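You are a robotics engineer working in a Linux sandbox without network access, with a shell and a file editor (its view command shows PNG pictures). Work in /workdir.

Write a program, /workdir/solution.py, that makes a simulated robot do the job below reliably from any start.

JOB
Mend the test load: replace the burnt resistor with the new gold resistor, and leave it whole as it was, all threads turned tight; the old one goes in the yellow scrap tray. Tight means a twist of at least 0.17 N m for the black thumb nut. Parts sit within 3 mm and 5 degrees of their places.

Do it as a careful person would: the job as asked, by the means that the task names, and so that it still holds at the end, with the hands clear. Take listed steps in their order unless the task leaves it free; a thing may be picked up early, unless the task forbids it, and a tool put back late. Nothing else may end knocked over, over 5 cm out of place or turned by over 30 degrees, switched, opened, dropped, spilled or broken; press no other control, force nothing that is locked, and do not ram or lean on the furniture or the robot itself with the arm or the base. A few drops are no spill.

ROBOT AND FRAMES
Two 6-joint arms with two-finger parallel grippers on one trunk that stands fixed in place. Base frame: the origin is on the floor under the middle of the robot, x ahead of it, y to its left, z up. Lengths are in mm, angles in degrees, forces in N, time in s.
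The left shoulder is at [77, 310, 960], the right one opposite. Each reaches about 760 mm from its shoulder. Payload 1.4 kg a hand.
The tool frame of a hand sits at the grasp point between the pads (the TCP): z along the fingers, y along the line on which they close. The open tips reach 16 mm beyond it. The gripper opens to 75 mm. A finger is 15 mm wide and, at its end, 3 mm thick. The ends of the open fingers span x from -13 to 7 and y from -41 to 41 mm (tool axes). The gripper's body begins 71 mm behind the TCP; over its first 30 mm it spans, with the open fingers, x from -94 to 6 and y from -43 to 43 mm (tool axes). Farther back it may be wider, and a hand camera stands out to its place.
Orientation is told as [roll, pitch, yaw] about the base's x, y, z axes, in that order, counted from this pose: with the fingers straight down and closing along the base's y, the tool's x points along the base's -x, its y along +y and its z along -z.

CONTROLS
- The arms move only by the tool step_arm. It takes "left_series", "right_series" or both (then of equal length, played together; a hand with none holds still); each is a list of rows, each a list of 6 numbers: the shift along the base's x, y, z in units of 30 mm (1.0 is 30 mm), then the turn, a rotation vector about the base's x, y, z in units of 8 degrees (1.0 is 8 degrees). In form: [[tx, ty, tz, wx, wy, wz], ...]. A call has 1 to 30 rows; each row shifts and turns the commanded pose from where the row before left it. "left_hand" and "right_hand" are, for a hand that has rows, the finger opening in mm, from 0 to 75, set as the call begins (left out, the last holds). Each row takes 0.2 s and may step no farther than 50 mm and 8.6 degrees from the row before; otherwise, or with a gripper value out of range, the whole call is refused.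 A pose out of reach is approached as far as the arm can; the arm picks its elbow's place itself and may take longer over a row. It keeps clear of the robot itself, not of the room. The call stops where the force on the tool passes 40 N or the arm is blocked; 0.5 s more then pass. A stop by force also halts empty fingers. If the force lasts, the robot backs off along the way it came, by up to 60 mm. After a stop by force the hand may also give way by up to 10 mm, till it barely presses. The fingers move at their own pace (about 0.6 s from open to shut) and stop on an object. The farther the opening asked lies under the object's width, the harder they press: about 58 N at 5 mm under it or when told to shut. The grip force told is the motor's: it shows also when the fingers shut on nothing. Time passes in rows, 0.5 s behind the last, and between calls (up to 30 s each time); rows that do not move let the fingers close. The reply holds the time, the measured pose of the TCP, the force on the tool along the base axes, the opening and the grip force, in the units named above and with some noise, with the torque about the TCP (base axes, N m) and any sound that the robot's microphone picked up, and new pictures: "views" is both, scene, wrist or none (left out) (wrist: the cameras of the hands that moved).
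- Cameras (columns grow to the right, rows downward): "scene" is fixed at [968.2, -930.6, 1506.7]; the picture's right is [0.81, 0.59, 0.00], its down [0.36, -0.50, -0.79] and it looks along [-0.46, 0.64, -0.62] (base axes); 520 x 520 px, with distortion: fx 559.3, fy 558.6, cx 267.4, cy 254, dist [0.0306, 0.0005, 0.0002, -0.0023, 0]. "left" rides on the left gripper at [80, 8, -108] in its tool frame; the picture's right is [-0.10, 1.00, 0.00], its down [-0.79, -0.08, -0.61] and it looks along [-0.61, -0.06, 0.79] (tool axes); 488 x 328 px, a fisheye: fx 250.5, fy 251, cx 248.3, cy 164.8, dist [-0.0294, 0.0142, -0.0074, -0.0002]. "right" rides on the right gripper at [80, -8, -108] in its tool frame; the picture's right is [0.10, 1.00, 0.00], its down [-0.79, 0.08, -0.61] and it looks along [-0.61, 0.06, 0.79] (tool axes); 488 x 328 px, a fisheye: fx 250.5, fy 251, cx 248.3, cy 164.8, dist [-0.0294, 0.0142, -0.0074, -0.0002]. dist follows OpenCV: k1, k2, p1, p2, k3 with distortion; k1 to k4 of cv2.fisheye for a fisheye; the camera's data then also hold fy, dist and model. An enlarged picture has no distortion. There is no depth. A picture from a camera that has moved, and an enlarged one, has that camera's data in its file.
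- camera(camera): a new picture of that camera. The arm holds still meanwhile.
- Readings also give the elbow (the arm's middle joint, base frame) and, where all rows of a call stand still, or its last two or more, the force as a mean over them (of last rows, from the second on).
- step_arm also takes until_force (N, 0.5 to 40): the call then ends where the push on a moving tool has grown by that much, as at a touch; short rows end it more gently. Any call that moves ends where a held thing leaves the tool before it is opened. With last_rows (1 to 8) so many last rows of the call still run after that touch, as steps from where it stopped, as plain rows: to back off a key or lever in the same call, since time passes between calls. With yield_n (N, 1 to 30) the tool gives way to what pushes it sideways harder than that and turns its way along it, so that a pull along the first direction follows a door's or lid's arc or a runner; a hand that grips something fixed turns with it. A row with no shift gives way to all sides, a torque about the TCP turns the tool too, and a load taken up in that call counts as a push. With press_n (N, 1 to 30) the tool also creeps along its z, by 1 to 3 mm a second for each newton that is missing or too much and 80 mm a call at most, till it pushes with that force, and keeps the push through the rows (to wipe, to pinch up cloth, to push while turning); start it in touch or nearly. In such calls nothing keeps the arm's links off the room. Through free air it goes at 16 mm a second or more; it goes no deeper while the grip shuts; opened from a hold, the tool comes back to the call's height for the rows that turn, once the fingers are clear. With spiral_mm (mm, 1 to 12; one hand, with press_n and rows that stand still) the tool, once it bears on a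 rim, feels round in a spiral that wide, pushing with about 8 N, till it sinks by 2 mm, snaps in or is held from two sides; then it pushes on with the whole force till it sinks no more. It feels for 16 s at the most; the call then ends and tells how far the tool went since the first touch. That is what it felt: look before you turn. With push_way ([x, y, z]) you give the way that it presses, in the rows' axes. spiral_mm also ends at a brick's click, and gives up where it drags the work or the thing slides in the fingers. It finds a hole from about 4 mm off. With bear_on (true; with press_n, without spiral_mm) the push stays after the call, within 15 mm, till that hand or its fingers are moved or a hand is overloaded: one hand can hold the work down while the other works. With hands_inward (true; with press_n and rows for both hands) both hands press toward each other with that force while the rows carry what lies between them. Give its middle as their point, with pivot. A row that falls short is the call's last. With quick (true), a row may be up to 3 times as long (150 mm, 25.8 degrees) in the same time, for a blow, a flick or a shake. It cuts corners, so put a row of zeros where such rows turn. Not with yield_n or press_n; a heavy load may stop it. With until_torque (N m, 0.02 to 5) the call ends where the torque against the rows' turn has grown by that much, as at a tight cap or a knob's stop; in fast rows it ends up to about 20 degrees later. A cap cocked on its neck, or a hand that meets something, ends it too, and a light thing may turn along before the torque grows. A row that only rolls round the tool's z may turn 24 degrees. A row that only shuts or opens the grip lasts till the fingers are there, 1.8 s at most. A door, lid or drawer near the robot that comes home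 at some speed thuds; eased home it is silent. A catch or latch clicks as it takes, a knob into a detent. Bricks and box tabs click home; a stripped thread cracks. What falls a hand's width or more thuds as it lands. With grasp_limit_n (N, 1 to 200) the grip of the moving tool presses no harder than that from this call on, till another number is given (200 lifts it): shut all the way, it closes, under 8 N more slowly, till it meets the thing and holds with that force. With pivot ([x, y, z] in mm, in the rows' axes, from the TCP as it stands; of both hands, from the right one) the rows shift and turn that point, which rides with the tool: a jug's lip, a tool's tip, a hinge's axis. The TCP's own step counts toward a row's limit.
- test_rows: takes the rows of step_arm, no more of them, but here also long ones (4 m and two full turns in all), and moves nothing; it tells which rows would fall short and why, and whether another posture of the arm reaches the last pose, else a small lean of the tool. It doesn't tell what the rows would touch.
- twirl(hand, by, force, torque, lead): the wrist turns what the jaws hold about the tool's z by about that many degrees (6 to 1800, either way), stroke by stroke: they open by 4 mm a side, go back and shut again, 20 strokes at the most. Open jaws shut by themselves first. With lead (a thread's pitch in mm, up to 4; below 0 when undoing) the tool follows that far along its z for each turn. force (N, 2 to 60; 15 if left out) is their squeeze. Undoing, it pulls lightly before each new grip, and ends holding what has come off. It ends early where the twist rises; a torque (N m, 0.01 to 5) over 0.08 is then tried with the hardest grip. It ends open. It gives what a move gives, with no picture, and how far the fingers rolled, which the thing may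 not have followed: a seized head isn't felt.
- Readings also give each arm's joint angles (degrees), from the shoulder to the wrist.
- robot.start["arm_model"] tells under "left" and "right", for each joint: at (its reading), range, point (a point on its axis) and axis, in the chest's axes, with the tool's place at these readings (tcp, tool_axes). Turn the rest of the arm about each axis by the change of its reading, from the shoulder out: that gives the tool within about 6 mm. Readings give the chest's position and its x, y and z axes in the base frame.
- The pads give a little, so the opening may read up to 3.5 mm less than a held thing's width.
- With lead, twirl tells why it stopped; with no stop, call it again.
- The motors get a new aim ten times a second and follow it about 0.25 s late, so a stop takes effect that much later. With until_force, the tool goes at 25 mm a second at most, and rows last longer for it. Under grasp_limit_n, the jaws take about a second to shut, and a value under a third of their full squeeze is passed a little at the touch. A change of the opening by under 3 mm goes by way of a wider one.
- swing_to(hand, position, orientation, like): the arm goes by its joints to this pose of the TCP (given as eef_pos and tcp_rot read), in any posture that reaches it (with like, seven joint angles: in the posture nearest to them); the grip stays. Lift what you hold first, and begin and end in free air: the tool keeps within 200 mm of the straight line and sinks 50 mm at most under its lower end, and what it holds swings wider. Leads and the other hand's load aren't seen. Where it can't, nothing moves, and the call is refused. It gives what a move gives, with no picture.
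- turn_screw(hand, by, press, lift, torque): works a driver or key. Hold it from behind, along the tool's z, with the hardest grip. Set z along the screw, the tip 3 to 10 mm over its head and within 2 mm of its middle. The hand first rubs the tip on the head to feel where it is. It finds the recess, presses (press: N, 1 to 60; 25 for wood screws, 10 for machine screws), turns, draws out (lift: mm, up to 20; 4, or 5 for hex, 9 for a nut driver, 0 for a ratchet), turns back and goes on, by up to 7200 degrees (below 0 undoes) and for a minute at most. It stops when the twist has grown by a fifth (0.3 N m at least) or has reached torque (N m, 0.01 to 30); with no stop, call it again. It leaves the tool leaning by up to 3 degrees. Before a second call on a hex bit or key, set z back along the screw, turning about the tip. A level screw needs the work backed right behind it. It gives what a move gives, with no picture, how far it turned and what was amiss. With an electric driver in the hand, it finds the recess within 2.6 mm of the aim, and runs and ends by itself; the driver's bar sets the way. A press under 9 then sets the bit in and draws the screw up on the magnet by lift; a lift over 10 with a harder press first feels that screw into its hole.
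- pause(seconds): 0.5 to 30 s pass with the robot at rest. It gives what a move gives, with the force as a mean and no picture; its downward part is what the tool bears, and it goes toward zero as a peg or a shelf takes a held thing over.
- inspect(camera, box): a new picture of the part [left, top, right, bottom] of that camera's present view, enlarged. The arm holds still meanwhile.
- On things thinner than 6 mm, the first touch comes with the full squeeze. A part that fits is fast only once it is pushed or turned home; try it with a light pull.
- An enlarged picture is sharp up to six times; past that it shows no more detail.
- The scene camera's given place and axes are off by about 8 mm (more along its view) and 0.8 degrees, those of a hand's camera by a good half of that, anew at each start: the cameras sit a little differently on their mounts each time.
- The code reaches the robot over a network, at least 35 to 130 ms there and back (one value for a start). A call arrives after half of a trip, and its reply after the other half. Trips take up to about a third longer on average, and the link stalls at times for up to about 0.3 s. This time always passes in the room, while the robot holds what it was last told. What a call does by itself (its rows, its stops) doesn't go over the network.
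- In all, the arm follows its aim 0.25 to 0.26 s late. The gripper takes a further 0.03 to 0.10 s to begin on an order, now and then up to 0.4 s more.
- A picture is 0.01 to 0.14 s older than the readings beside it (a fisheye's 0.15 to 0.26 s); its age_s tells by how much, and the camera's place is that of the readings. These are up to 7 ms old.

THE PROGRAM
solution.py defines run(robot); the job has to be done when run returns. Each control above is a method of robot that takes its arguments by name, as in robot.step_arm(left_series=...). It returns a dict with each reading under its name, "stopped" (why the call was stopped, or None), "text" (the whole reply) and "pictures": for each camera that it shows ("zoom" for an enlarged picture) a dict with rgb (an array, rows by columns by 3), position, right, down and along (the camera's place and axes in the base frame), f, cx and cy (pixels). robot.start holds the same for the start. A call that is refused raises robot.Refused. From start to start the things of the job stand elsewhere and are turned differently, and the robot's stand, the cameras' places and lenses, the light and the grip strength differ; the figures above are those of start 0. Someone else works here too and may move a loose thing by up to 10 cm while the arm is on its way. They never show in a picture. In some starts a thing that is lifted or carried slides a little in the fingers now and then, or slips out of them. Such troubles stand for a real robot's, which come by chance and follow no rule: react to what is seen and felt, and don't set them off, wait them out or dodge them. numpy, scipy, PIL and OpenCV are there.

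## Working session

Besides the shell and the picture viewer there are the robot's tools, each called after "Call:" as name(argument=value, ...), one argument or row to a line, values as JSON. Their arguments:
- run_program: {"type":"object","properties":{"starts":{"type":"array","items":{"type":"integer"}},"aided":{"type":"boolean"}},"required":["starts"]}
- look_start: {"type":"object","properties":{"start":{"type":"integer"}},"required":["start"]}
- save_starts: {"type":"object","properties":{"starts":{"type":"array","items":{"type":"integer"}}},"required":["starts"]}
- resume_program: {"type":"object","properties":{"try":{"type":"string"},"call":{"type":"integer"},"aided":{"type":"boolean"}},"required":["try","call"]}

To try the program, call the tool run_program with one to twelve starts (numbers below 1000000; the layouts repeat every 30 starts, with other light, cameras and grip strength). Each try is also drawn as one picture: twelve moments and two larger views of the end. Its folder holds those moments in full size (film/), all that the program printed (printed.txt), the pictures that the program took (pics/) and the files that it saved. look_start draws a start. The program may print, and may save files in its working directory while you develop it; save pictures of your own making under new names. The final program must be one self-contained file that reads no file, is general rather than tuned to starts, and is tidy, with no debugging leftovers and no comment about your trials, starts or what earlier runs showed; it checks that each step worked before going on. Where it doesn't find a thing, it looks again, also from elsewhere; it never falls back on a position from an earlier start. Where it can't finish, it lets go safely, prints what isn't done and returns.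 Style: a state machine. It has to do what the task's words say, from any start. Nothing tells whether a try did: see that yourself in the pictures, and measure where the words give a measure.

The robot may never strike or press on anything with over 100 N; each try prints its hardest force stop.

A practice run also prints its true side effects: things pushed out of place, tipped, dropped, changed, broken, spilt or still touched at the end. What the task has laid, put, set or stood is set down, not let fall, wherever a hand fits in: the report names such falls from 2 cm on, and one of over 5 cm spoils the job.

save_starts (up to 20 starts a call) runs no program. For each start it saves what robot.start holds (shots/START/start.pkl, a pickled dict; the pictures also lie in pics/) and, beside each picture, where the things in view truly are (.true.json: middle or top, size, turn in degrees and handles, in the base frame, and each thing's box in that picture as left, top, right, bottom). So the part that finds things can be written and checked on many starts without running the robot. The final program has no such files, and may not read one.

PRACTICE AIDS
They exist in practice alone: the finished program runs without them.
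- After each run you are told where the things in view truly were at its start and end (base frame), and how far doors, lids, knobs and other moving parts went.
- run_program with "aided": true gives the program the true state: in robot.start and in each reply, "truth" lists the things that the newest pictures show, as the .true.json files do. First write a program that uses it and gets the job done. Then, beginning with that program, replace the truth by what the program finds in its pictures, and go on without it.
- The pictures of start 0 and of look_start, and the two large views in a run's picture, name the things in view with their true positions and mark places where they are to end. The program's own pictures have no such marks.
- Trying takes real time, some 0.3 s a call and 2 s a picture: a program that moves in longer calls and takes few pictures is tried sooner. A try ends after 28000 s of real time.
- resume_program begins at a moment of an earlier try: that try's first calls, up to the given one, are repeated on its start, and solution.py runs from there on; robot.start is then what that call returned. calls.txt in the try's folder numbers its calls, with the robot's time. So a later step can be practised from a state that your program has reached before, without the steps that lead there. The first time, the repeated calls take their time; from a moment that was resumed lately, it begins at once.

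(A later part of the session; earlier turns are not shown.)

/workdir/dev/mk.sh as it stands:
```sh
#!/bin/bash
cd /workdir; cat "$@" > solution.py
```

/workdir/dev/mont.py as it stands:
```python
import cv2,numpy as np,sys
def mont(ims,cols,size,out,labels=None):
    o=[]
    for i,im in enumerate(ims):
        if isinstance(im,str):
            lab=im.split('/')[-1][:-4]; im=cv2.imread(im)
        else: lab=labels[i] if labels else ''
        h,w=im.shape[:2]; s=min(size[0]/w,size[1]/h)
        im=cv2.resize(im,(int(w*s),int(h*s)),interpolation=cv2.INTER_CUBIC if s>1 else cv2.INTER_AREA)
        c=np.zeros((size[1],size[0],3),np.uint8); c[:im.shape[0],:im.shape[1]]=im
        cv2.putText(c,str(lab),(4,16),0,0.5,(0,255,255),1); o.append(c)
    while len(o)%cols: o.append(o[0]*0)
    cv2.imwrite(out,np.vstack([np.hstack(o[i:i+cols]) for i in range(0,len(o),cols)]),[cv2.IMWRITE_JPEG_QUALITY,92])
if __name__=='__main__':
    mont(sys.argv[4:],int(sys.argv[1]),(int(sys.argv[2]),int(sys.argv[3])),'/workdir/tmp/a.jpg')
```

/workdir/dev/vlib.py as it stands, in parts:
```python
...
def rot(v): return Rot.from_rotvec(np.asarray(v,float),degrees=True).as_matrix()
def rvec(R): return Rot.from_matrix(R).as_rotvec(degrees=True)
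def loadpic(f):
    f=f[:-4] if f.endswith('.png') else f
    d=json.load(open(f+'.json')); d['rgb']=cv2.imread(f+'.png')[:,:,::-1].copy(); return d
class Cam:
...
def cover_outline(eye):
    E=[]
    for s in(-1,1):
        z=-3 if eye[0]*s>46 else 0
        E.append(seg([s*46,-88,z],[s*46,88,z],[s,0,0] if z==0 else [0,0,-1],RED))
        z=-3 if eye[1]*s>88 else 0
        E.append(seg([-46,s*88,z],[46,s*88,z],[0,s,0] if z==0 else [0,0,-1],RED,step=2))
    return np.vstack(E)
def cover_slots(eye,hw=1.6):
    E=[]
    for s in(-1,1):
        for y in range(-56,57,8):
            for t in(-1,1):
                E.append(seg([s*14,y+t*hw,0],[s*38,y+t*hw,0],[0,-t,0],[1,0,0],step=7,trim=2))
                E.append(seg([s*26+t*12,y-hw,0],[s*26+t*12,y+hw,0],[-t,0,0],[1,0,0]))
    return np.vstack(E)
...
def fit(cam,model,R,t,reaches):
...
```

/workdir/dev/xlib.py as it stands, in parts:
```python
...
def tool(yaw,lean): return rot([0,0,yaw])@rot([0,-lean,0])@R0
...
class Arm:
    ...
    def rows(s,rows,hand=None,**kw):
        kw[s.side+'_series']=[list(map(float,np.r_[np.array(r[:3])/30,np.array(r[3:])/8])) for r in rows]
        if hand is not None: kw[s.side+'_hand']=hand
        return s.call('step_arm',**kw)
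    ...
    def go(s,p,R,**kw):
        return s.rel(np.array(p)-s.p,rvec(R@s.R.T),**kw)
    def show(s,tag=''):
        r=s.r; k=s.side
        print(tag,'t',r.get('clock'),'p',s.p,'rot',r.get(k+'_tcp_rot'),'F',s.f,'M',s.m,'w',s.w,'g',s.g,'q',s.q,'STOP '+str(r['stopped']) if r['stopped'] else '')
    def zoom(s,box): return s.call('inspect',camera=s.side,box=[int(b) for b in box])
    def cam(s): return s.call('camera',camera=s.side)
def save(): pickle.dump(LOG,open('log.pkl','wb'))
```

Call:
resume_program(
  try="007_start2",
  call=126,
  aided=true,
)

```text
start 2: the program ran to its end; ended at 400 s after 95 calls; force stops 0; side effects: ld nut is still touched; picture: runs/008_start2/film.png
truly, at the start (base frame, mm): black heat sink middle [410.0, 0.0, 844.0], turned -90.0 degrees; red vented cover middle [410.0, 0.0, 864.0], turned -90.0 degrees; gold resistor middle [410.0, 42.0, 826.0], turned -90.0 degrees; gold resistor middle [365.0, 167.0, 818.0], turned 99.0 degrees; gold resistor middle [410.0, -42.0, 826.0], turned -90.0 degrees; black thumb nut middle [410.0, 72.0, 863.0], turned -90.0 degrees; black thumb nut middle [410.0, -72.0, 863.0], turned -90.0 degrees; scrap tray top [410.0, -175.0, 812.0], turned -90.0 degrees; yellow scrap tray middle [410.0, -175.0, 821.0], turned -90.0 degrees; test load case middle [410.0, 0.0, 835.0], turned -90.0 degrees; teal kit board middle [400.0, 0.0, 806.0], turned -90.0 degrees; tester contact arm middle [600.0, 444.0, 834.0], turned to -40.0 degrees (shut -40.0, open 0.0); coin cell tester middle [590.0, 420.0, 811.0], turned -90.0 degrees; coin cell marked A middle [565.0, 300.0, 802.0], turned 30.0 degrees; coin cell marked B middle [553.0, 264.0, 802.0], turned 30.0 degrees; coin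 cell marked C middle [565.0, 228.0, 802.0], turned 30.0 degrees
truly, at the end (base frame, mm): black heat sink middle [410.0, -1.0, 844.0], turned -90.0 degrees; red vented cover middle [410.0, -1.0, 864.0], turned -90.0 degrees; gold resistor middle [410.0, 41.0, 826.0], turned -90.0 degrees; gold resistor middle [365.0, 167.0, 818.0], turned 99.0 degrees; black thumb nut middle [410.0, 71.0, 863.0], turned 26.0 degrees; black thumb nut middle [410.0, -73.0, 863.0], turned -90.0 degrees; burnt resistor middle [410.0, -1.0, 826.0], turned -90.0 degrees; scrap tray top [410.0, -175.0, 812.0], turned -90.0 degrees; test load case middle [410.0, -1.0, 835.0], turned -90.0 degrees; teal kit board middle [400.0, 0.0, 806.0], turned -90.0 degrees; coin cell marked C middle [565.0, 228.0, 802.0], turned 30.0 degrees; yellow scrap tray middle [410.0, -175.0, 821.0], turned -90.0 degrees; coin cell marked B middle [553.0, 264.0, 802.0], turned 30.0 degrees; power source slide switch middle [670.0, 36.0, 814.0], slid to 0.0 (shut 0.0, open 3.0); coin cell clip spring middle [678.0, 53.0, 812.0], slid to -0.0 (shut 0.0, open 1.0); BTN1 button middle [680.0, 17.0, 813.0], slid to -0.0 (shut 0.0, open 1.0)
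truly, parts that move: tester contact arm turns from -40 (shut) to 0 (open) degrees: -40 at the start, -40 to -40 on the way, -40 at the end; power source slide switch slides from 0 (shut) to 3 (open) mm: 0 at the start, 0 to 0 on the way, 0 at the end; coin cell clip spring slides from 0 (shut) to 1 (open) mm: -0 at the start, -0 to -0 on the way, -0 at the end; BTN1 button slides from 0 (shut) to 1 (open) mm: -0 at the start, -0 to -0 on the way, -0 at the end
  0.06] [0.2, -30.4, -50.6] 0.2 None []
N g16 [([410.0, 71.0, 863.0], 29.0, 0)] [([410.0, -1.0, 864.0], -90.0, 0)]
G20 shut t 369.2 p [425.7  59.8 879.5] rot [2.6, -31.4, -3.8] F [1.2 1.2 2.1] M [0.12 0.   0.  ] w 0.0 g 8.1 q [ 37.7  25.    0.   99.2  30.3 109.2  30.3] 
G 20 7.6 [0.05 0.05 0.05] [0.4, -30.7, -18.3] 0.0 None []
G 20 7.2 [-0.02  0.03  0.04] [0.3, -30.6, -34.7] 0.0 None []
G 20 7.7 [0.05 0.04 0.06] [0.4, -30.6, -50.8] 0.0 None []
N g20 [([410.0, 71.0, 863.0], 28.0, 0)] [([410.0, -1.0, 864.0], -90.0, 0)]
G28 shut t 377.8 p [426.2  60.3 879. ] rot [2.7, -31.5, -3.8] F [0.2 4.7 0. ] M [ 0.02 -0.07 -0.01] w 0.0 g 21.4 q [ 37.7  25.1   0.   99.3  30.1 109.3  30.2] 
G 28 21.3 [-0.01 -0.02  0.07] [0.6, -30.7, -18.6] 0.0 None []
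G 28 20.8 [0.01 0.04 0.04] [0.5, -30.6, -34.6] 0.0 None []
G 28 20.5 [0.05 0.03 0.05] [0.3, -30.5, -50.6] 0.0 None []
N g28 [([410.0, 71.0, 863.0], 28.0, 0)] [([410.0, -1.0, 864.0], -90.0, 0)]
G40 shut t 386.2 p [422.3  53.4 878.6] rot [0.4, -30.4, -3.2] F [-0.6  1.1  1.9] M [-0.01 -0.07  0.  ] w 0.0 g 31.5 q [ 37.8  25.    0.   99.2  30.1 107.   30.7] 
G 40 31.4 [ 0.01 -0.01  0.07] [-0.1, -30.7, -18.5] 0.0 None []
G 40 32.0 [0.06 0.06 0.07] [-0.3, -30.5, -34.7] 0.0 None []
G 40 31.9 [ 0.   -0.1   0.06] [0.4, -30.7, -50.8] 0.0 None []
N g40 [([410.0, 71.0, 863.0], 27.0, 0)] [([410.0, -1.0, 864.0], -90.0, 0)]
G200 shut t 393.6 p [425.4  58.9 879.3] rot [2.2, -31.3, -3.4] F [0.7 4.  1.2] M [ 0.08  0.01 -0.02] w 0.0 g 42.7 q [ 37.7  25.    0.   99.2  30.2 108.9  30.6] 
G 200 42.6 [0.02 0.02 0.05] [0.7, -30.8, -18.8] 0.0 None []
G 200 43.0 [0.04 0.03 0.03] [0.1, -30.8, -34.5] 0.0 None []
G 200 42.6 [0.07 0.03 0.08] [0.5, -30.5, -50.5] 0.0 None []
N g200 [([410.0, 71.0, 863.0], 26.0, 0)] [([410.0, -1.0, 864.0], -90.0, 0)]
clock: 400.2
left_eef_pos: [422.6, 55.0, 877.8]
left_tcp_rot: [0.9, -30.5, -3.3]
left_wrist_force: [2.5, -1.7, 0.3]
left_moment: [0.03, 0.04, 0.04]
left_width: 37.8
left_grip_force: 0.4
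left_joint angles: [37.8, 25.0, 0.0, 99.4, 30.1, 107.5, 30.7]
left_elbow: [162.8, 217.2, 1200.7]
right_eef_pos: [230.9, -299.6, 1028.8]
right_tcp_rot: [0.1, 0.1, 0.0]
right_wrist_force: [0.2, 0.1, -0.2]
right_moment: [0.0, 0.02, -0.01]
right_width: 75.3
right_grip_force: 0.0
right_joint angles: [0.0, -11.3, 0.0, 103.6, 87.8, 89.9, 0.1]
right_elbow: [28.3, -299.1, 1222.1]
left joints allow a turn about the tool's z of: [150.0, -80.0]
chest position: [-0.0, 0.1, 960.0]
chest axes: [[1.0, 0.0, 0.0], [0.0, 1.0, 0.0], [0.0, 0.0, 1.0]]
```

```bash
cd /workdir; d=$(ls -d runs/* | tail -1); grep -E '^(N|G |turned)' $d/printed.txt | cut -c1-150
```

```text
N turned [([412.0, 70.0, 889.0], 33.0, 2)] [([411.0, -1.0, 864.0], -90.0, 0)]
N down [([411.0, 71.0, 877.0], 33.0, 2)] [([411.0, -1.0, 864.0], -90.0, 0)]
N side [([411.0, 71.0, 877.0], 33.0, 2)] [([411.0, -1.0, 864.0], -90.0, 0)]
N down [([411.0, 71.0, 869.0], 33.0, 0)] [([411.0, -1.0, 864.0], -90.0, 0)]
turned t 228.2 p [415.   73.7 883.2] rot [0.0, -25.3, -123.4] F [-5.8  1.8 -1.5] M [-0.02  0.03  0.1 ] w 22.9 g 7.8 q [ 28.3  36.7   0.   77.5  68.3  
N 0 [([411.0, 71.0, 868.0], -146.0, 0)] [([411.0, -1.0, 864.0], -90.0, 0)]
turned t 235.4 p [415.2  74.4 878.6] rot [-0.4, -24.9, -123.3] F [-7.1  1.6 -0.1] M [ 0.07 -0.09  0.09] w 22.8 g 6.5 q [ 28.3  37.1   0.   77.8  67.8 
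N 1 [([411.0, 71.0, 868.0], 34.0, 0)] [([411.0, -1.0, 864.0], -90.0, 0)]
turned t 243.0 p [414.8  73.8 877.7] rot [-0.1, -25.2, -123.4] F [-3.5  0.3 -0.4] M [ 0.02 -0.08  0.03] w 23.1 g 6.5 q [ 28.3  36.9   0.   78.3  67.3 
N 2 [([411.0, 71.0, 867.0], -146.0, 0)] [([411.0, -1.0, 864.0], -90.0, 0)]
turned t 250.3 p [414.6  73.9 876. ] rot [-0.1, -25.0, -123.5] F [-5.6  2.2  0.4] M [-0.05 -0.04  0.07] w 23.1 g 6.1 q [ 28.4  37.    0.   78.5  67.  
turned t 257.8 p [414.8  74.  874.7] rot [-0.3, -25.0, -123.4] F [-5.6  1.7 -0.6] M [-0.01 -0.04  0.05] w 22.9 g 5.4 q [ 28.4  37.2   0.   78.6  66.9 
turned t 265.2 p [416.4  76.8 873.7] rot [-0.2, -24.4, -123.1] F [-5.3  3.1  0.2] M [ 0.1  -0.06  0.05] w 22.9 g 6.4 q [ 28.2  37.1   0.   78.8  66.5 
N 5 [([411.0, 71.0, 866.0], 35.0, 0)] [([411.0, -1.0, 864.0], -90.0, 0)]
turned t 273.0 p [416.   76.2 873.7] rot [-0.3, -24.5, -123.4] F [-6.2  2.6  0.3] M [-0.05 -0.12  0.08] w 22.8 g 6.4 q [ 28.2  37.3   0.   78.6  66.8 
turned t 280.9 p [416.   75.6 873.7] rot [-0.4, -24.5, -123.2] F [-6.6  2.5  2.2] M [-0.04 -0.25  0.05] w 22.8 g 6.3 q [ 28.3  37.3   0.   78.5  66.8 
turned t 289.1 p [413.2  71.3 873.3] rot [0.2, -26.1, -123.4] F [-5.8  1.2  0.9] M [ 0.05 -0.12  0.04] w 22.8 g 10.1 q [ 28.4  36.9   0.   79.4  65.9 
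turned t 296.7 p [411.9  69.7 873.5] rot [-0.1, -26.7, -123.2] F [-7.1  0.3  0.2] M [0.07 0.   0.04] w 23.2 g 7.2 q [ 28.4  37.2   0.   79.1  66.3  63
N 9 [([411.0, 71.0, 864.0], 43.0, 0)] [([411.0, -1.0, 864.0], -90.0, 0)]
turned t 304.8 p [412.1  69.6 873.1] rot [-0.2, -26.7, -123.4] F [-5.4  0.3  2.5] M [ 0.02 -0.02  0.03] w 23.0 g 6.1 q [ 28.4  37.4   0.   78.8  66.6 
N 10 [([411.0, 71.0, 863.0], -130.0, 0)] [([411.0, -1.0, 864.0], -90.0, 0)]
turned t 312.7 p [410.5  66.7 873.1] rot [-0.3, -27.8, -123.0] F [-1.  -3.1  5.9] M [ 0.05 -0.01  0.09] w 23.5 g 6.4 q [ 28.4  37.5   0.   78.8  66.5 
N 11 [([411.0, 71.0, 863.0], 87.0, 0)] [([411.0, -1.0, 864.0], -90.0, 0)]
G 6 5.6 [0.04 0.05 0.09] [0.1, -29.0, -19.1] 20.0 None []
G 6 5.8 [0.   0.03 0.09] [0.5, -28.9, -35.4] 20.0 None []
G 6 4.8 [-0.03 -0.09  0.11] [0.3, -29.0, -51.8] 19.8 None []
N g6 [([411.0, 71.0, 863.0], 45.0, 0)] [([411.0, -1.0, 864.0], -90.0, 0)]
G 8 4.4 [-0.02 -0.07  0.08] [0.1, -28.6, -18.8] 21.7 None []
G 8 4.7 [ 0.01 -0.02  0.01] [0.4, -29.1, -35.8] 20.7 None []
G 8 2.1 [ 0.1  -0.05  0.01] [0.1, -29.9, -52.2] 6.3 None []
N g8 [([411.0, 71.0, 863.0], 38.0, 0)] [([411.0, -1.0, 864.0], -90.0, 0)]
G 10 8.8 [-0.05  0.02  0.06] [-0.1, -28.7, -18.8] 21.1 None []
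G 10 2.3 [-0.01 -0.08  0.08] [0.2, -29.0, -35.4] 18.5 None []
G 10 42.8 [ 0.    0.04 -0.03] [-0.1, -30.8, -51.0] 0.0 None []
N g10 [([410.0, 71.0, 863.0], 30.0, 0)] [([410.0, -1.0, 864.0], -90.0, 0)]
G 13 7.2 [0.02 0.04 0.06] [0.1, -30.7, -18.5] 0.0 None []
G 13 7.1 [-0.07 -0.02  0.03] [-0.1, -30.5, -34.7] 0.0 None []
G 13 7.3 [-0.04 -0.03 -0.01] [0.2, -30.3, -50.6] 0.0 None []
N g13 [([410.0, 71.0, 863.0], 29.0, 0)] [([410.0, -1.0, 864.0], -90.0, 0)]
G 16 0.0 [0.03 0.06 0.02] [0.7, -30.8, -18.8] 0.1 None []
G 16 0.0 [-0.04 -0.08  0.04] [0.2, -30.6, -34.3] 0.2 None []
G 16 0.2 [ 0.   -0.05  0.06] [0.2, -30.4, -50.6] 0.2 None []
N g16 [([410.0, 71.0, 863.0], 29.0, 0)] [([410.0, -1.0, 864.0], -90.0, 0)]
G 20 7.6 [0.05 0.05 0.05] [0.4, -30.7, -18.3] 0.0 None []
G 20 7.2 [-0.02  0.03  0.04] [0.3, -30.6, -34.7] 0.0 None []
G 20 7.7 [0.05 0.04 0.06] [0.4, -30.6, -50.8] 0.0 None []
N g20 [([410.0, 71.0, 863.0], 28.0, 0)] [([410.0, -1.0, 864.0], -90.0, 0)]
G 28 21.3 [-0.01 -0.02  0.07] [0.6, -30.7, -18.6] 0.0 None []
G 28 20.8 [0.01 0.04 0.04] [0.5, -30.6, -34.6] 0.0 None []
G 28 20.5 [0.05 0.03 0.05] [0.3, -30.5, -50.6] 0.0 None []
N g28 [([410.0, 71.0, 863.0], 28.0, 0)] [([410.0, -1.0, 864.0], -90.0, 0)]
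G 40 31.4 [ 0.01 -0.01  0.07] [-0.1, -30.7, -18.5] 0.0 None []
G 40 32.0 [0.06 0.06 0.07] [-0.3, -30.5, -34.7] 0.0 None []
G 40 31.9 [ 0.   -0.1   0.06] [0.4, -30.7, -50.8] 0.0 None []
N g40 [([410.0, 71.0, 863.0], 27.0, 0)] [([410.0, -1.0, 864.0], -90.0, 0)]
G 200 42.6 [0.02 0.02 0.05] [0.7, -30.8, -18.8] 0.0 None []
G 200 43.0 [0.04 0.03 0.03] [0.1, -30.8, -34.5] 0.0 None []
G 200 42.6 [0.07 0.03 0.08] [0.5, -30.5, -50.5] 0.0 None []
N g200 [([410.0, 71.0, 863.0], 26.0, 0)] [([410.0, -1.0, 864.0], -90.0, 0)]
```

```bash
cd /workdir
cat > dev/e6.py <<'E'
def boxof(a,pts,m=10):
    T=a.R; c=a.p+T@np.array([80,8,-108.])
    Rc=T@np.array([[-.1,1,0],[-.79,-.08,-.61],[-.61,-.06,.79]]).T
    X=(np.array(pts)-c)@Rc; r=np.hypot(X[:,0],X[:,1]); th=np.arctan2(r,X[:,2])
    uv=250*X[:,:2]*(th/r)[:,None]+[248,165]
    lo=np.maximum(uv.min(0)-m,0); hi=np.minimum(uv.max(0)+m,[488,328])
    return [lo[0],lo[1],hi[0],hi[1]]
def run(robot):
    a=Arm(robot,'left'); b=Arm(robot,'right')
    C=np.array([t['centre'] for t in robot.start['truth'] if t['name']=='red vented cover'][0]); C[2]=855
    corners=C+np.array([[sx*46,sy*88,0] for sx in(-1,1) for sy in(-1,1)])
    if b.p[1]>-200: b.go([230,-300,b.p[2]],tool(0,0))
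    a.go([320,170,1030],tool(0,0)); a.cam()
    a.go([C[0]-70,C[1]+150,1010],tool(0,-5)); a.cam()
    a.go([C[0]-40,C[1]+330,1010],tool(0,0)); a.cam()
    az=np.degrees(np.arctan2(C[1]+72-300,C[0]-60))
    poses=[([-30,60,100],0,10),([0,72,45],az+90,25),([0,72,45],az+45,25),([0,72,45],az,25),([0,72,45],az-45,25),([0,72,45],az-90,25),([0,72,45],az,25),([0,0,55],0,30),([0,-72,50],-45,33),([0,20,70],-90,30),([-20,190,50],-90,10)]
    for p,y,l in poses:
        a.go(C+p,tool(y,l)); a.show(f'{y} {l}')
        a.zoom(boxof(a,corners,20))
    a.go(C+[-40,165,10],tool(-20,0))
    for w in (60,24,0):
        a.rows([np.zeros(6)]*2,hand=w); a.zoom([248-70,140-40,248+70,140+40] if w>30 else [212,110,284,182])
    save()
E
dev/mk.sh dev/xlib.py dev/e6.py
```

```text
(no output)
```

Call:
run_program(
  starts=[1,5,10,13],
  aided=true,
)

```text
start 1: the program ran to its end; ended at 39 s after 36 calls; force stops 0; side effects: none; picture: runs/009_start1/film.png
truly, at the start (base frame, mm): black heat sink middle [410.0, -50.0, 844.0], turned -90.0 degrees; red vented cover middle [410.0, -50.0, 864.0], turned -90.0 degrees; gold resistor middle [410.0, -8.0, 826.0], turned -90.0 degrees; gold resistor middle [495.0, 137.0, 815.0], turned -34.0 degrees; gold resistor middle [410.0, -92.0, 826.0], turned -90.0 degrees; black thumb nut middle [410.0, 22.0, 863.0], turned -90.0 degrees; black thumb nut middle [410.0, -122.0, 863.0], turned -90.0 degrees; burnt resistor middle [410.0, -50.0, 826.0], turned -90.0 degrees; scrap tray top [410.0, -225.0, 812.0], turned -90.0 degrees; yellow scrap tray middle [410.0, -225.0, 821.0], turned -90.0 degrees; test load case middle [410.0, -50.0, 835.0], turned -90.0 degrees; teal kit board middle [400.0, -50.0, 806.0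], turned -90.0 degrees; coin cell marked B middle [553.0, 214.0, 802.0], turned 30.0 degrees; coin cell marked A middle [565.0, 250.0, 802.0], turned 30.0 degrees; coin cell tester middle [590.0, 370.0, 811.0], turned -90.0 degrees; coin cell marked C middle [565.0, 178.0, 802.0], turned 30.0 degrees
truly, at the end (base frame, mm): black heat sink middle [410.0, -50.0, 844.0], turned -90.0 degrees; red vented cover middle [410.0, -50.0, 864.0], turned -90.0 degrees; gold resistor middle [410.0, -8.0, 826.0], turned -90.0 degrees; gold resistor middle [495.0, 137.0, 815.0], turned -34.0 degrees; gold resistor middle [410.0, -92.0, 826.0], turned -90.0 degrees; black thumb nut middle [410.0, 22.0, 863.0], turned -90.0 degrees; black thumb nut middle [410.0, -122.0, 863.0], turned -90.0 degrees; burnt resistor middle [410.0, -50.0, 826.0], turned -90.0 degrees; scrap tray top [410.0, -225.0, 812.0], turned -90.0 degrees; test load case middle [410.0, -50.0, 835.0], turned -90.0 degrees; teal kit board middle [400.0, -50.0, 806.0], turned -90.0 degrees; coin cell marked C middle [565.0, 178.0, 802.0], turned 30.0 degrees; coin cell marked B middle [553.0, 214.0, 802.0], turned 30.0 degrees; coin cell marked A middle [565.0, 250.0, 802.0], turned 30.0 degrees; yellow scrap tray middle [410.0, -225.0, 821.0], turned -90.0 degrees; bronze pocket drive middle [670.0, 240.0, 804.0], turned -78.0 degrees
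0 10 t 8.8 p [379.1   8.1 955.5] rot [-0.2, -9.8, -0.9] F [-5.2  4.6 -2.2] M [-0.05 -0.03 -0.04] w 74.7 g 0.1 q [41.1 38.3  0.  58.  76.1 96.2 39.8] 
51.54038582819662 25 t 11.2 p [410.9  22.  901.1] rot [-0.2, -25.0, 52.2] F [ 1.3 -0.4  1.3] M [-0.04  0.01 -0.07] w 74.7 g 0.0 q [ 42.3  42.6   0.   63.4  75.8 114.9  94.8] 
6.540385828196619 25 t 13.4 p [409.6  22.6 897.2] rot [0.5, -25.1, 6.7] F [-0.3  0.3 -1.4] M [ 0.   -0.02  0.05] w 74.7 g 0.1 q [ 41.5  31.3   0.   83.5  48.3 108.8  45.5] 
-38.45961417180338 25 t 15.6 p [410.6  23.2 899.7] rot [0.1, -24.8, -38.4] F [ 3.4 -3.2  1.2] M [0.07 0.03 0.07] w 74.7 g 0.1 q [38.3 27.2  0.  90.  38.  90.  -0.1] 
-83.45961417180338 25 t 17.8 p [410.8  20.3 901.9] rot [-0.2, -25.6, -83.5] F [-4.3  2.1 -1.8] M [-0.01 -0.03  0.03] w 74.7 g 0.1 q [ 35.5  31.1   0.   82.9  48.5  71.2 -45.1] 
-128.45961417180337 25 t 20.0 p [409.6  22.7 899.6] rot [0.1, -24.7, -128.4] F [-5.6  2.7 -1.4] M [ 0.02 -0.01  0.06] w 74.7 g 0.0 q [ 34.7  42.2   0.   64.5  75.   65.4 -94.1] 
-38.45961417180338 25 t 23.4 p [408.8  21.5 897.6] rot [-0.3, -24.8, -39.0] F [ 3.9 -2.  -1.1] M [-0.01  0.02 -0.07] w 74.7 g 0.0 q [38.5 27.2  0.  90.5 37.5 89.5 -0.5] 
0 30 t 25.4 p [411.1 -51.4 912.7] rot [-0.3, -30.2, 0.1] F [-3.7  4.3 -0.8] M [-0.01 -0.01 -0.03] w 74.7 g 0.1 q [ 48.9  39.1   0.   68.6  51.1 112.1  44.7] 
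-45 33 t 27.5 p [ 409.9 -120.1  905.2] rot [0.6, -32.9, -44.3] F [-2.6  4.6 -0.8] M [0.05 0.04 0.05] w 74.7 g 0.1 q [51.1 43.7  0.  64.6 39.  94.3  5.7] 
-90 30 t 29.7 p [409.6 -31.5 922.3] rot [-0.2, -30.1, -90.2] F [-4.1  2.7 -2. ] M [0.01 0.   0.05] w 74.7 g 0.0 q [ 39.3  36.1   0.   71.3  52.7  67.  -46.8] 
-90 10 t 31.8 p [388.6 140.4 905.8] rot [-0.5, -10.2, -89.8] F [ 4.5 -2.   0.7] M [-0.02  0.06  0.02] w 74.7 g 0.0 q [ 27.8  22.4   0.   93.6  59.6  80.8 -61.7]

start 5: the program ran to its end; ended at 36 s after 35 calls; force stops 0; side effects: none; picture: runs/009_start5/film.png
truly, at the start (base frame, mm): black heat sink middle [510.0, 100.0, 844.0], turned -90.0 degrees; red vented cover middle [510.0, 100.0, 864.0], turned -90.0 degrees; gold resistor middle [510.0, 142.0, 826.0], turned -90.0 degrees; gold resistor middle [407.0, 98.0, 816.0], turned 136.0 degrees; gold resistor middle [510.0, 58.0, 826.0], turned -90.0 degrees; black thumb nut middle [510.0, 172.0, 863.0], turned -90.0 degrees; black thumb nut middle [510.0, 28.0, 863.0], turned -90.0 degrees; burnt resistor middle [510.0, 100.0, 826.0], turned -90.0 degrees; test load leaflet middle [493.0, -453.0, 933.0], turned -92.0 degrees; test load case middle [510.0, 100.0, 835.0], turned -90.0 degrees; teal kit board middle [500.0, 100.0, 806.0], turned -90.0 degrees; yellow scrap tray middle [510.0, -75.0, 821.0], turned -90.0 degrees; flux pen middle [626.0, -285.0, 806.0], turned -88.0 degrees; blue heat mat middle [700.0, -285.0, 801.0], turned -90.0 degrees; blue repair board middle [705.0, -285.0, 804.0], turned -90.0 degrees
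truly, at the end (base frame, mm): black heat sink middle [510.0, 100.0, 844.0], turned -90.0 degrees; red vented cover middle [510.0, 100.0, 864.0], turned -90.0 degrees; gold resistor middle [510.0, 142.0, 826.0], turned -90.0 degrees; gold resistor middle [407.0, 98.0, 816.0], turned 136.0 degrees; gold resistor middle [510.0, 58.0, 826.0], turned -90.0 degrees; black thumb nut middle [510.0, 172.0, 863.0], turned -90.0 degrees; black thumb nut middle [510.0, 28.0, 863.0], turned -90.0 degrees; burnt resistor middle [510.0, 100.0, 826.0], turned -90.0 degrees; scrap tray top [510.0, -75.0, 812.0], turned -90.0 degrees; test load case middle [510.0, 100.0, 835.0], turned -90.0 degrees; teal kit board middle [500.0, 100.0, 806.0], turned -90.0 degrees; coin cell marked C middle [665.0, 328.0, 802.0], turned 30.0 degrees; coin cell marked B middle [653.0, 364.0, 802.0], turned 30.0 degrees; test load leaflet middle [493.0, -453.0, 933.0], turned -92.0 degrees; coin cell marked A middle [665.0, 400.0, 802.0], turned 30.0 degrees; yellow scrap tray middle [510.0, -75.0, 821.0], turned -90.0 degrees
0 10 t 5.4 p [482.1 161.8 956.4] rot [-0.4, -9.9, -0.5] F [-6.8  3.2 -2.1] M [-0.03  0.01 -0.08] w 75.3 g 0.2 q [17.4 42.2  0.  51.3 76.9 92.5 16.7] 
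74.12189212394163 25 t 8.6 p [509.7 168.9 898.5] rot [0.0, -24.8, 74.3] F [-8.   3.1 -1.8] M [-0.08  0.03 -0.01] w 75.3 g 0.0 q [ 19.9  49.3   0.   52.2  80.4 114.7  94.6] 
29.121892123941638 25 t 10.8 p [507.8 174.5 898.4] rot [0.4, -25.3, 29.3] F [ 0.9 -0.2 -0.2] M [ 0.03 -0.05  0.05] w 75.3 g 0.1 q [ 18.6  35.3   0.   76.9  50.5 108.8  45.2] 
-15.878107876058362 25 t 13.0 p [509.9 171.3 900.1] rot [0.0, -24.8, -15.5] F [ 4.4 -1.6 -0.1] M [0.01 0.04 0.03] w 75.3 g 0.1 q [16.  31.9  0.  82.7 40.6 90.2  0.4] 
-60.878107876058365 25 t 15.3 p [510.4 172.4 901.9] rot [-0.2, -25.1, -61.1] F [-6.1  0.1 -1.7] M [0.01 0.   0.09] w 75.3 g 0.1 q [ 13.   36.1   0.   74.8  51.8  71.5 -45.3] 
-105.87810787605837 25 t 17.6 p [510.  171.2 901.3] rot [0.1, -24.8, -105.7] F [-1.3  0.5  0.6] M [-0.02  0.    0.01] w 75.3 g 0.1 q [ 12.3  48.8   0.   52.4  80.2  65.2 -93.7] 
-15.878107876058362 25 t 21.0 p [507.8 172.5 897. ] rot [-0.7, -24.9, -16.4] F [ 0.4  0.6 -0.5] M [-0.02  0.04 -0.08] w 75.3 g 0.1 q [15.6 31.4  0.  84.2 39.6 88.9 -0.8] 
0 30 t 22.4 p [511.   99.9 913.3] rot [0.0, -30.5, 0.0] F [-3.9  2.1  0.1] M [-0.02  0.02 -0.03] w 75.3 g 0.0 q [ 26.3  33.8   0.   77.9  40.4 103.   23. ] 
-45 33 t 24.5 p [512.9  27.9 903.8] rot [0.4, -33.0, -44.5] F [-5.7  2.5 -1.4] M [-0.04 -0.08  0.08] w 75.3 g 0.0 q [ 29.7  39.1   0.   72.6  36.   82.4 -12.5] 
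-90 30 t 26.9 p [508.8 120.5 924.3] rot [0.3, -29.8, -90.0] F [-4.9  0.9  0.4] M [ 0.03 -0.07  0.07] w 75.3 g 0.0 q [ 16.8  44.1   0.   56.4  69.8  61.7 -70.7] 
-90 10 t 28.9 p [489.5 288.4 902.2] rot [-1.2, -10.2, -89.9] F [4.9 0.1 0.9] M [-0.07  0.02  0.  ] w 75.3 g 0.1 q [  3.3  38.1   0.   70.3  72.2  79.7 -86.8]

start 10: the program ran to its end; ended at 38 s after 35 calls; force stops 0; side effects: none; picture: runs/009_start10/film.png
truly, at the start (base frame, mm): black heat sink middle [360.0, 100.0, 844.0], turned -90.0 degrees; red vented cover middle [360.0, 100.0, 864.0], turned -90.0 degrees; gold resistor middle [360.0, 142.0, 826.0], turned -90.0 degrees; gold resistor middle [288.0, 320.0, 818.0], turned -78.0 degrees; black thumb nut middle [360.0, 172.0, 863.0], turned -90.0 degrees; black thumb nut middle [360.0, 28.0, 863.0], turned -90.0 degrees; burnt resistor middle [360.0, 100.0, 826.0], turned -90.0 degrees; scrap tray top [360.0, -75.0, 812.0], turned -90.0 degrees; flux pen middle [476.0, -285.0, 806.0], turned -88.0 degrees; blue heat mat middle [550.0, -285.0, 801.0], turned -90.0 degrees; blue repair board middle [555.0, -285.0, 804.0], turned -90.0 degrees; flux brush middle [531.0, -153.0, 806.0], turned -10.0 degrees; clogged fume filter middle [680.0, -272.0, 882.0], turned -90.0 degrees; soldering iron cord middle [608.0, -453.0, 807.0]; fume fan middle [700.0, -272.0, 869.0], turned -90.0 degrees; alcohol dispenser middle [640.0, -135.0, 842.0], turned -90.0 degrees
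truly, at the end (base frame, mm): black heat sink middle [360.0, 100.0, 844.0], turned -90.0 degrees; red vented cover middle [360.0, 100.0, 864.0], turned -90.0 degrees; gold resistor middle [288.0, 320.0, 818.0], turned -78.0 degrees; black thumb nut middle [360.0, 172.0, 863.0], turned -90.0 degrees; black thumb nut middle [360.0, 28.0, 863.0], turned -90.0 degrees; scrap tray top [360.0, -75.0, 812.0], turned -90.0 degrees; flux pen middle [476.0, -285.0, 806.0], turned -88.0 degrees; blue heat mat middle [550.0, -285.0, 801.0], turned -90.0 degrees; blue repair board middle [555.0, -285.0, 804.0], turned -90.0 degrees; flux brush middle [531.0, -153.0, 806.0], turned -10.0 degrees; test load case middle [360.0, 100.0, 835.0], turned -90.0 degrees; teal kit board middle [350.0, 100.0, 806.0], turned -90.0 degrees; clogged fume filter middle [680.0, -272.0, 882.0], turned -90.0 degrees; soldering iron cord middle [608.0, -453.0, 807.0]; fume fan middle [700.0, -272.0, 869.0], turned -90.0 degrees; coin cell marked C middle [515.0, 328.0, 802.0], turned 30.0 degrees
truly, parts that move: fume fan switch turns from -12 (shut) to 12 (open) degrees: -12 at the start, -12 to -12 on the way, -12 at the end
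0 10 t 7.6 p [328.4 159.3 953.9] rot [-0.5, -9.6, -0.3] F [-3.4  2.8 -1.8] M [-0.01  0.03 -0.09] w 74.8 g 0.1 q [ 26.1   7.3   0.  101.8  62.   93.7  25.5] 
66.89367314172843 25 t 10.4 p [360.7 172.1 900. ] rot [-0.1, -25.5, 66.9] F [-2.9  1.6 -0.7] M [-0.03  0.02 -0.01] w 74.8 g 0.0 q [ 28.6  15.3   0.  105.   62.3 115.4  96. ] 
21.893673141728428 25 t 12.6 p [360.2 173.4 898.6] rot [0.7, -25.3, 22.5] F [ 2.9 -3.5  0.5] M [0.06 0.04 0.05] w 74.8 g 0.0 q [ 27.3   5.9   0.  117.3  40.3 109.5  47.1] 
-23.106326858271572 25 t 14.8 p [359.2 172.6 900.2] rot [-0.3, -24.6, -23.2] F [ 4.2 -2.6  0. ] M [0.04 0.05 0.02] w 74.8 g 0.1 q [ 22.9   1.8   0.  122.1  31.5  89.6  -0.2] 
-68.10632685827157 25 t 17.0 p [363.  171.  900.4] rot [0.3, -25.3, -68.2] F [-3.6 -0.3 -0.7] M [ 0.04 -0.03  0.09] w 74.8 g 0.1 q [ 19.    5.8   0.  117.   39.7  71.3 -46.2] 
-113.10632685827157 25 t 19.1 p [358.6 171.3 900.8] rot [-0.4, -24.9, -113.1] F [-1.9  0.7 -0.4] M [-0.02  0.01  0.02] w 74.8 g 0.0 q [ 18.   15.1   0.  104.9  62.8  65.2 -95.8] 
-23.106326858271572 25 t 22.7 p [359.6 173.6 898.1] rot [0.0, -25.1, -23.6] F [-0.5  0.7 -1.9] M [-0.02 -0.07 -0.07] w 74.8 g 0.0 q [ 22.8   1.6   0.  122.9  30.4  89.6  -0.7] 
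0 30 t 24.3 p [359.7  99.4 910.5] rot [-0.2, -30.0, 0.1] F [-3.   2.7 -2. ] M [-0.05 -0.02 -0.07] w 74.8 g 0.1 q [ 38.2   7.2   0.  114.5  33.7 107.9  34.3] 
-45 33 t 26.6 p [361.8  30.9 905.7] rot [0.4, -32.9, -44.2] F [-2.4  3.2  0. ] M [-0.03 -0.02  0.05] w 74.8 g 0.1 q [ 41.5  11.9   0.  112.1  23.2  88.9  -2.2] 
-90 30 t 28.7 p [359.1 115.9 925.1] rot [0.0, -30.2, -90.3] F [ 1.2 -1.2  0. ] M [-0.02  0.    0.06] w 74.8 g 0.1 q [ 24.8  10.2   0.  106.5  49.6  62.8 -62.1] 
-90 10 t 30.7 p [340.4 289.1 904.5] rot [-0.3, -10.2, -90.0] F [ 2.9 -0.7  0.7] M [0.01 0.01 0.07] w 74.8 g 0.0 q [  5.    4.4   0.  116.2  58.8  79.8 -84.9]

start 13: the program ran to its end; ended at 37 s after 36 calls; force stops 0; side effects: none; picture: runs/009_start13/film.png
truly, at the start (base frame, mm): black heat sink middle [460.0, 50.0, 844.0], turned -90.0 degrees; red vented cover middle [460.0, 50.0, 864.0], turned -90.0 degrees; gold resistor middle [460.0, 92.0, 826.0], turned -90.0 degrees; gold resistor middle [480.0, 242.0, 818.0], turned -38.0 degrees; gold resistor middle [460.0, 8.0, 826.0], turned -90.0 degrees; black thumb nut middle [460.0, 122.0, 863.0], turned -90.0 degrees; black thumb nut middle [460.0, -22.0, 863.0], turned -90.0 degrees; burnt resistor middle [460.0, 50.0, 826.0], turned -90.0 degrees; scrap tray top [469.0, -121.0, 812.0], turned -112.0 degrees; test load case middle [460.0, 50.0, 835.0], turned -90.0 degrees; teal kit board middle [450.0, 50.0, 806.0], turned -90.0 degrees; yellow scrap tray middle [469.0, -121.0, 821.0], turned -112.0 degrees; coin cell marked C middle [615.0, 278.0, 802.0], turned 30.0 degrees; coin cell marked B middle [603.0, 314.0, 802.0], turned 30.0 degrees; coin cell marked A middle [615.0, 350.0, 802.0],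 turned 30.0 degrees; test load leaflet middle [440.0, -474.0, 933.0], turned -94.0 degrees
truly, at the end (base frame, mm): black heat sink middle [460.0, 50.0, 844.0], turned -90.0 degrees; red vented cover middle [460.0, 50.0, 864.0], turned -90.0 degrees; gold resistor middle [460.0, 92.0, 826.0], turned -90.0 degrees; gold resistor middle [480.0, 242.0, 818.0], turned -38.0 degrees; gold resistor middle [460.0, 8.0, 826.0], turned -90.0 degrees; black thumb nut middle [460.0, 122.0, 863.0], turned -90.0 degrees; black thumb nut middle [460.0, -22.0, 863.0], turned -90.0 degrees; burnt resistor middle [460.0, 50.0, 826.0], turned -90.0 degrees; scrap tray top [469.0, -121.0, 812.0], turned -112.0 degrees; test load case middle [460.0, 50.0, 835.0], turned -90.0 degrees; teal kit board middle [450.0, 50.0, 806.0], turned -90.0 degrees; coin cell marked C middle [615.0, 278.0, 802.0], turned 30.0 degrees; coin cell marked B middle [603.0, 314.0, 802.0], turned 30.0 degrees; coin cell marked A middle [615.0, 350.0, 802.0], turned 30.0 degrees; test load leaflet middle [440.0, -474.0, 933.0], turned -94.0 degrees; bronze pocket drive middle [720.0, 340.0, 804.0], turned -78.0 degrees
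0 10 t 8.1 p [431.8 111.1 956. ] rot [-0.1, -10.0, -1.0] F [-4.2  2.3 -2.7] M [ 0.01  0.02 -0.03] w 74.9 g 0.2 q [26.1 33.8  0.  65.1 71.9 94.1 24.7] 
66.0109359904476 25 t 10.8 p [460.4 119.6 898.8] rot [-0.2, -25.3, 66.3] F [-4.5  3.  -0.2] M [-0.02  0.02 -0.05] w 74.9 g 0.1 q [ 28.3  40.3   0.   67.8  73.8 115.2  95. ] 
21.01093599044761 25 t 12.9 p [459.9 122.1 899.9] rot [0.2, -25.1, 21.5] F [ 4.7 -2.6  0.4] M [0.01 0.06 0.01] w 74.9 g 0.1 q [ 27.   29.1   0.   86.3  47.6 108.7  45.7] 
-23.98906400955239 25 t 15.0 p [459.4 122.1 898.7] rot [-0.1, -24.5, -24.0] F [ 4.  -1.8  0.6] M [0.05 0.03 0.05] w 74.9 g 0.0 q [24.  25.4  0.  92.8 37.3 89.9  0. ] 
-68.9890640095524 25 t 17.1 p [462.4 122.1 903.1] rot [0.0, -25.5, -68.9] F [-4.3  0.1 -1. ] M [ 0.04 -0.03  0.02] w 74.9 g 0.0 q [ 20.8  29.    0.   85.8  47.5  71.3 -45.2] 
-113.9890640095524 25 t 19.2 p [458.7 123.  898.7] rot [-0.2, -24.8, -113.9] F [-4.7  0.9 -0.2] M [ 0.04 -0.03  0.07] w 74.9 g 0.1 q [ 20.   39.9   0.   68.6  73.6  65.3 -94.4] 
-23.98906400955239 25 t 22.5 p [460.  120.6 898.9] rot [0.0, -24.9, -24.8] F [ 2.1 -0.4  0.5] M [-0.01  0.01 -0.05] w 74.9 g 0.0 q [24.1 25.3  0.  93.  36.8 89.7 -0.7] 
0 30 t 24.0 p [460.5  49.3 910.8] rot [-0.2, -30.3, 0.0] F [-4.   3.1 -0.8] M [-0.04 -0.02 -0.06] w 74.9 g 0.1 q [ 35.2  30.4   0.   83.5  40.4 106.8  31.3] 
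-45 33 t 26.3 p [459.7 -20.6 906.4] rot [0.1, -32.9, -43.9] F [-5.8  4.2 -1.4] M [-0.01 -0.04  0.04] w 74.9 g 0.1 q [38.2 34.8  0.  79.1 33.2 87.  -4.8] 
-90 30 t 28.4 p [459.4  69.  924.8] rot [0.1, -29.8, -90.4] F [-5.4  1.5 -1.5] M [ 0.04 -0.07  0.06] w 74.9 g 0.1 q [ 25.   35.    0.   71.8  59.6  63.2 -62.1] 
-90 10 t 30.3 p [442.5 238.2 904.3] rot [0.0, -10.7, -90.0] F [ 5.3 -2.  -0.2] M [-0.03 -0.01  0.03] w 74.9 g 0.0 q [ 11.   26.7   0.   87.4  63.8  79.5 -78.8]
```

```bash
cd /workdir; ls -ld --time-style=full-iso runs/*/solution.py runs/*/film.png | tail -8
```

```text
-rw-r--r-- 1 agent agent 1064878 1970-01-01 00:00:00.000000000 +0000 runs/009_start1/film.png
-rw-r--r-- 1 agent agent    3371 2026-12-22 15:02:39.414910099 +0000 runs/009_start1/solution.py
-rw-r--r-- 1 agent agent 1087396 1970-01-01 00:00:00.000000000 +0000 runs/009_start10/film.png
-rw-r--r-- 1 agent agent    3371 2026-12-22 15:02:40.326408450 +0000 runs/009_start10/solution.py
-rw-r--r-- 1 agent agent 1054901 1970-01-01 00:00:00.000000000 +0000 runs/009_start13/film.png
-rw-r--r-- 1 agent agent    3371 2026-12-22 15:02:39.975898790 +0000 runs/009_start13/solution.py
-rw-r--r-- 1 agent agent 1069320 1970-01-01 00:00:00.000000000 +0000 runs/009_start5/film.png
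-rw-r--r-- 1 agent agent    3371 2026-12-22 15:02:39.419662982 +0000 runs/009_start5/solution.py
```

```bash
cd /workdir
cat > dev/an6.py <<'E'
import sys; sys.path.insert(0,'dev')
from vlib import *
from mont import mont
np.set_printoptions(precision=2,suppress=True,linewidth=200)
R0=np.diag([-1.,1,-1])
ALL={}
for s,C in [(1,[410,-50]),(5,[510,100]),(10,[360,100]),(13,[460,50])]:
  L=pickle.load(open(f'runs/009_start{s}/log.pkl','rb'))
  fs=sorted(glob.glob(f'runs/009_start{s}/pics/*zoom.png'))[:11]
  reads=[L[i-1][2] for i,l in enumerate(L) if l[0]=='inspect'][:11]
  C=np.array(C+[855.]); out=[]; prev=None
  print('start',s)
  for f,rd in zip(fs,reads):
    c=Cam(loadpic(f)); best=None
    for k in range(12):
        g=np.random.RandomState(k)
        if prev is not None and k<3: R,t=prev[0],prev[1]+g.randn(3)*2*(k>0)
        else: R,t=rot(g.randn(3)*2),C+g.randn(3)*5
        try:
            R,t,r,q=fit(c,cover_outline,R,t,[25,16,10,6,3])
            R,t,r,q=fit(c,lambda e:np.vstack([cover_outline(e),cover_slots(e)]),R,t,[3,2,1.5,1.5])
        except Exception: continue
        n=(abs(r)<.5).sum()
        if best is None or n>best[0]: best=(n,R,t,r)
        if n>280: break
    n,R,t,r=best; prev=(R,t)
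    p=np.array(rd['left_eef_pos']); ptrue=C+(p-t)@R
    print(f[-12:-9],np.array(rd['left_joint angles']).round(0),'| d',ptrue-p,'rot',rvec(R.T),'n',len(r),n)
    out.append((rd,c.c,c.R,C+(c.c-t)@R,R.T@c.R,n))
  ALL[s]=out
pickle.dump(ALL,open('tmp/err6.pkl','wb'))
ims=[]
for s in (1,5,10,13):
    fs=sorted(glob.glob(f'runs/009_start{s}/pics/*.png'))[3:]
    ims+=fs[:3]+fs[-3:-1]
mont(ims,5,(400,300),'tmp/a.jpg')
E
python3 dev/an6.py
```

```text
start 1
010 [41. 38.  0. 58. 76. 96. 40.] | d [-1.56  5.77 -4.85] rot [ 2.86 -0.92 -3.33] n 340 315
013 [ 42.  43.   0.  63.  76. 115.  95.] | d [-1.85  2.77 -3.36] rot [ 3.2   0.09 -3.59] n 257 241
015 [ 42.  31.   0.  84.  48. 109.  46.] | d [-2.14  6.01 -6.12] rot [ 3.46 -0.48 -2.64] n 316 282
017 [38. 27.  0. 90. 38. 90. -0.] | d [ 1.47  7.57 -5.48] rot [ 3.61 -0.71 -2.5 ] n 287 278
020 [ 36.  31.   0.  83.  48.  71. -45.] | d [ 5.9   4.03 -6.92] rot [ 2.91 -1.25 -2.84] n 333 326
022 [ 35.  42.   0.  64.  75.  65. -94.] | d [ 8.66  0.37 -5.09] rot [ 2.45 -1.06 -3.84] n 280 262
025 [38. 27.  0. 90. 38. 90. -0.] | d [ 3.18  9.34 -6.25] rot [ 3.48 -0.75 -2.65] n 282 275
027 [ 49.  39.   0.  69.  51. 112.  45.] | d [-0.11  7.22 -6.36] rot [ 3.91 -1.05 -2.76] n 300 269
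029 [51. 44.  0. 65. 39. 94.  6.] | d [ 5.37  8.54 -9.13] rot [ 3.62 -1.72 -2.12] n 283 252
032 [ 39.  36.   0.  71.  53.  67. -47.] | d [ 6.99  3.58 -9.65] rot [ 2.62 -1.68 -2.56] n 337 309
034 [ 28.  22.   0.  94.  60.  81. -62.] | d [12.02 15.75 10.15] rot [ 4.18  0.47 -3.76] n 256 203
start 5
009 [17. 42.  0. 51. 77. 92. 17.] | d [-4.   -0.97  1.75] rot [ 3.55  0.42 -4.86] n 375 355
011 [ 20.  49.   0.  52.  80. 115.  95.] | d [ 0.83 -4.47  2.13] rot [ 3.3   2.23 -5.13] n 309 294
014 [ 19.  35.   0.  77.  50. 109.  45.] | d [-4.43 -4.47 -0.1 ] rot [ 4.52  1.56 -4.47] n 332 305
016 [16. 32.  0. 83. 41. 90.  0.] | d [-5.17 -1.01 -1.14] rot [ 4.59  0.55 -4.17] n 320 307
018 [ 13.  36.   0.  75.  52.  72. -45.] | d [-3.23  1.4  -0.8 ] rot [ 3.81 -0.41 -4.44] n 288 263
021 [ 12.  49.   0.  52.  80.  65. -94.] | d [-0.09  2.14 -0.24] rot [ 2.27 -0.92 -5.01] n 295 267
023 [16. 31.  0. 84. 40. 89. -1.] | d [-5.21  0.74 -1.31] rot [ 4.5   0.44 -3.96] n 314 273
025 [ 26.  34.   0.  78.  40. 103.  23.] | d [-5.29 -1.46 -1.72] rot [ 5.19  0.27 -3.97] n 316 283
028 [ 30.  39.   0.  73.  36.  82. -12.] | d [-2.59  3.85 -4.01] rot [ 4.73 -1.48 -3.26] n 304 274
030 [ 17.  44.   0.  56.  70.  62. -71.] | d [-1.18  2.2  -2.23] rot [ 3.15 -1.42 -4.3 ] n 390 362
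032 [  3.  38.   0.  70.  72.  80. -87.] | d [33.14 -7.7  14.91] rot [  9.81   6.86 -12.07] n 101 88
start 10
009 [ 26.   7.   0. 102.  62.  94.  26.] | d [ 5.03  2.56 -2.81] rot [-0.57  0.42  3.15] n 330 305
011 [ 29.  15.   0. 105.  62. 115.  96.] | d [ 2.27  9.76 -1.67] rot [-1.26 -0.43  3.12] n 285 264
013 [ 27.   6.   0. 117.  40. 110.  47.] | d [ 5.21  4.37 -1.52] rot [-1.44  0.16  2.71] n 336 307
016 [ 23.   2.   0. 122.  32.  90.  -0.] | d [ 5.16 -0.61 -0.94] rot [-0.66  1.18  2.99] n 310 285
018 [ 19.   6.   0. 117.  40.  71. -46.] | d [ 1.85 -4.45 -0.34] rot [-0.3   1.26  2.96] n 307 284
021 [ 18.  15.   0. 105.  63.  65. -96.] | d [-3.22 -3.92 -0.65] rot [0.13 0.78 3.5 ] n 291 263
023 [ 23.   2.   0. 123.  30.  90.  -1.] | d [ 5.96  1.12 -0.62] rot [-0.95  1.13  2.61] n 305 282
026 [ 38.   7.   0. 114.  34. 108.  34.] | d [ 5.81  3.03 -1.68] rot [-1.35  0.64  2.36] n 323 300
028 [ 42.  12.   0. 112.  23.  89.  -2.] | d [ 5.18 -0.12 -1.99] rot [-0.64  1.45  2.7 ] n 281 256
030 [ 25.  10.   0. 106.  50.  63. -62.] | d [-1.   -1.28 -0.05] rot [-0.09  1.86  2.88] n 211 171
033 [  5.   4.   0. 116.  59.  80. -85.] | d [ 0.4  -6.64 -1.68] rot [-0.5   0.27  3.4 ] n 345 336
start 13
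010 [26. 34.  0. 65. 72. 94. 25.] | d [ -0.23 -11.64  -1.1 ] rot [-1.86 -5.95 -1.24] n 348 322
012 [ 28.  40.   0.  68.  74. 115.  95.] | d [-2.85 -7.34 -0.24] rot [-2.71 -4.69 -1.62] n 307 282
015 [ 27.  29.   0.  86.  48. 109.  46.] | d [ -0.67 -10.65   4.34] rot [-2.03 -5.3  -0.72] n 298 269
017 [24. 25.  0. 93. 37. 90.  0.] | d [ -0.4  -12.9    7.36] rot [-1.41 -6.02 -0.6 ] n 287 265
020 [ 21.  29.   0.  86.  48.  71. -45.] | d [ -0.88 -14.84   5.69] rot [-1.74 -6.48 -0.81] n 318 286
022 [ 20.  40.   0.  69.  74.  65. -94.] | d [ -4.7  -15.38  -0.56] rot [-2.26 -6.87 -0.66] n 283 253
025 [24. 25.  0. 93. 37. 90. -1.] | d [  0.51 -11.52   7.63] rot [-1.65 -5.98 -1.49] n 305 274
027 [ 35.  30.   0.  84.  40. 107.  31.] | d [ -2.86 -14.86   7.55] rot [-2.55 -5.21 -1.09] n 277 245
029 [38. 35.  0. 79. 33. 87. -5.] | d [ -4.76 -16.13   8.98] rot [-2.86 -5.35 -0.32] n 213 203
032 [ 25.  35.   0.  72.  60.  63. -62.] | d [ -1.77 -17.4    4.34] rot [-2.41 -5.26 -0.4 ] n 154 147
034 [ 11.  27.   0.  87.  64.  80. -79.] | d [  0.64 -12.7   -0.66] rot [-1.1  -6.63 -0.98] n 323 317
```

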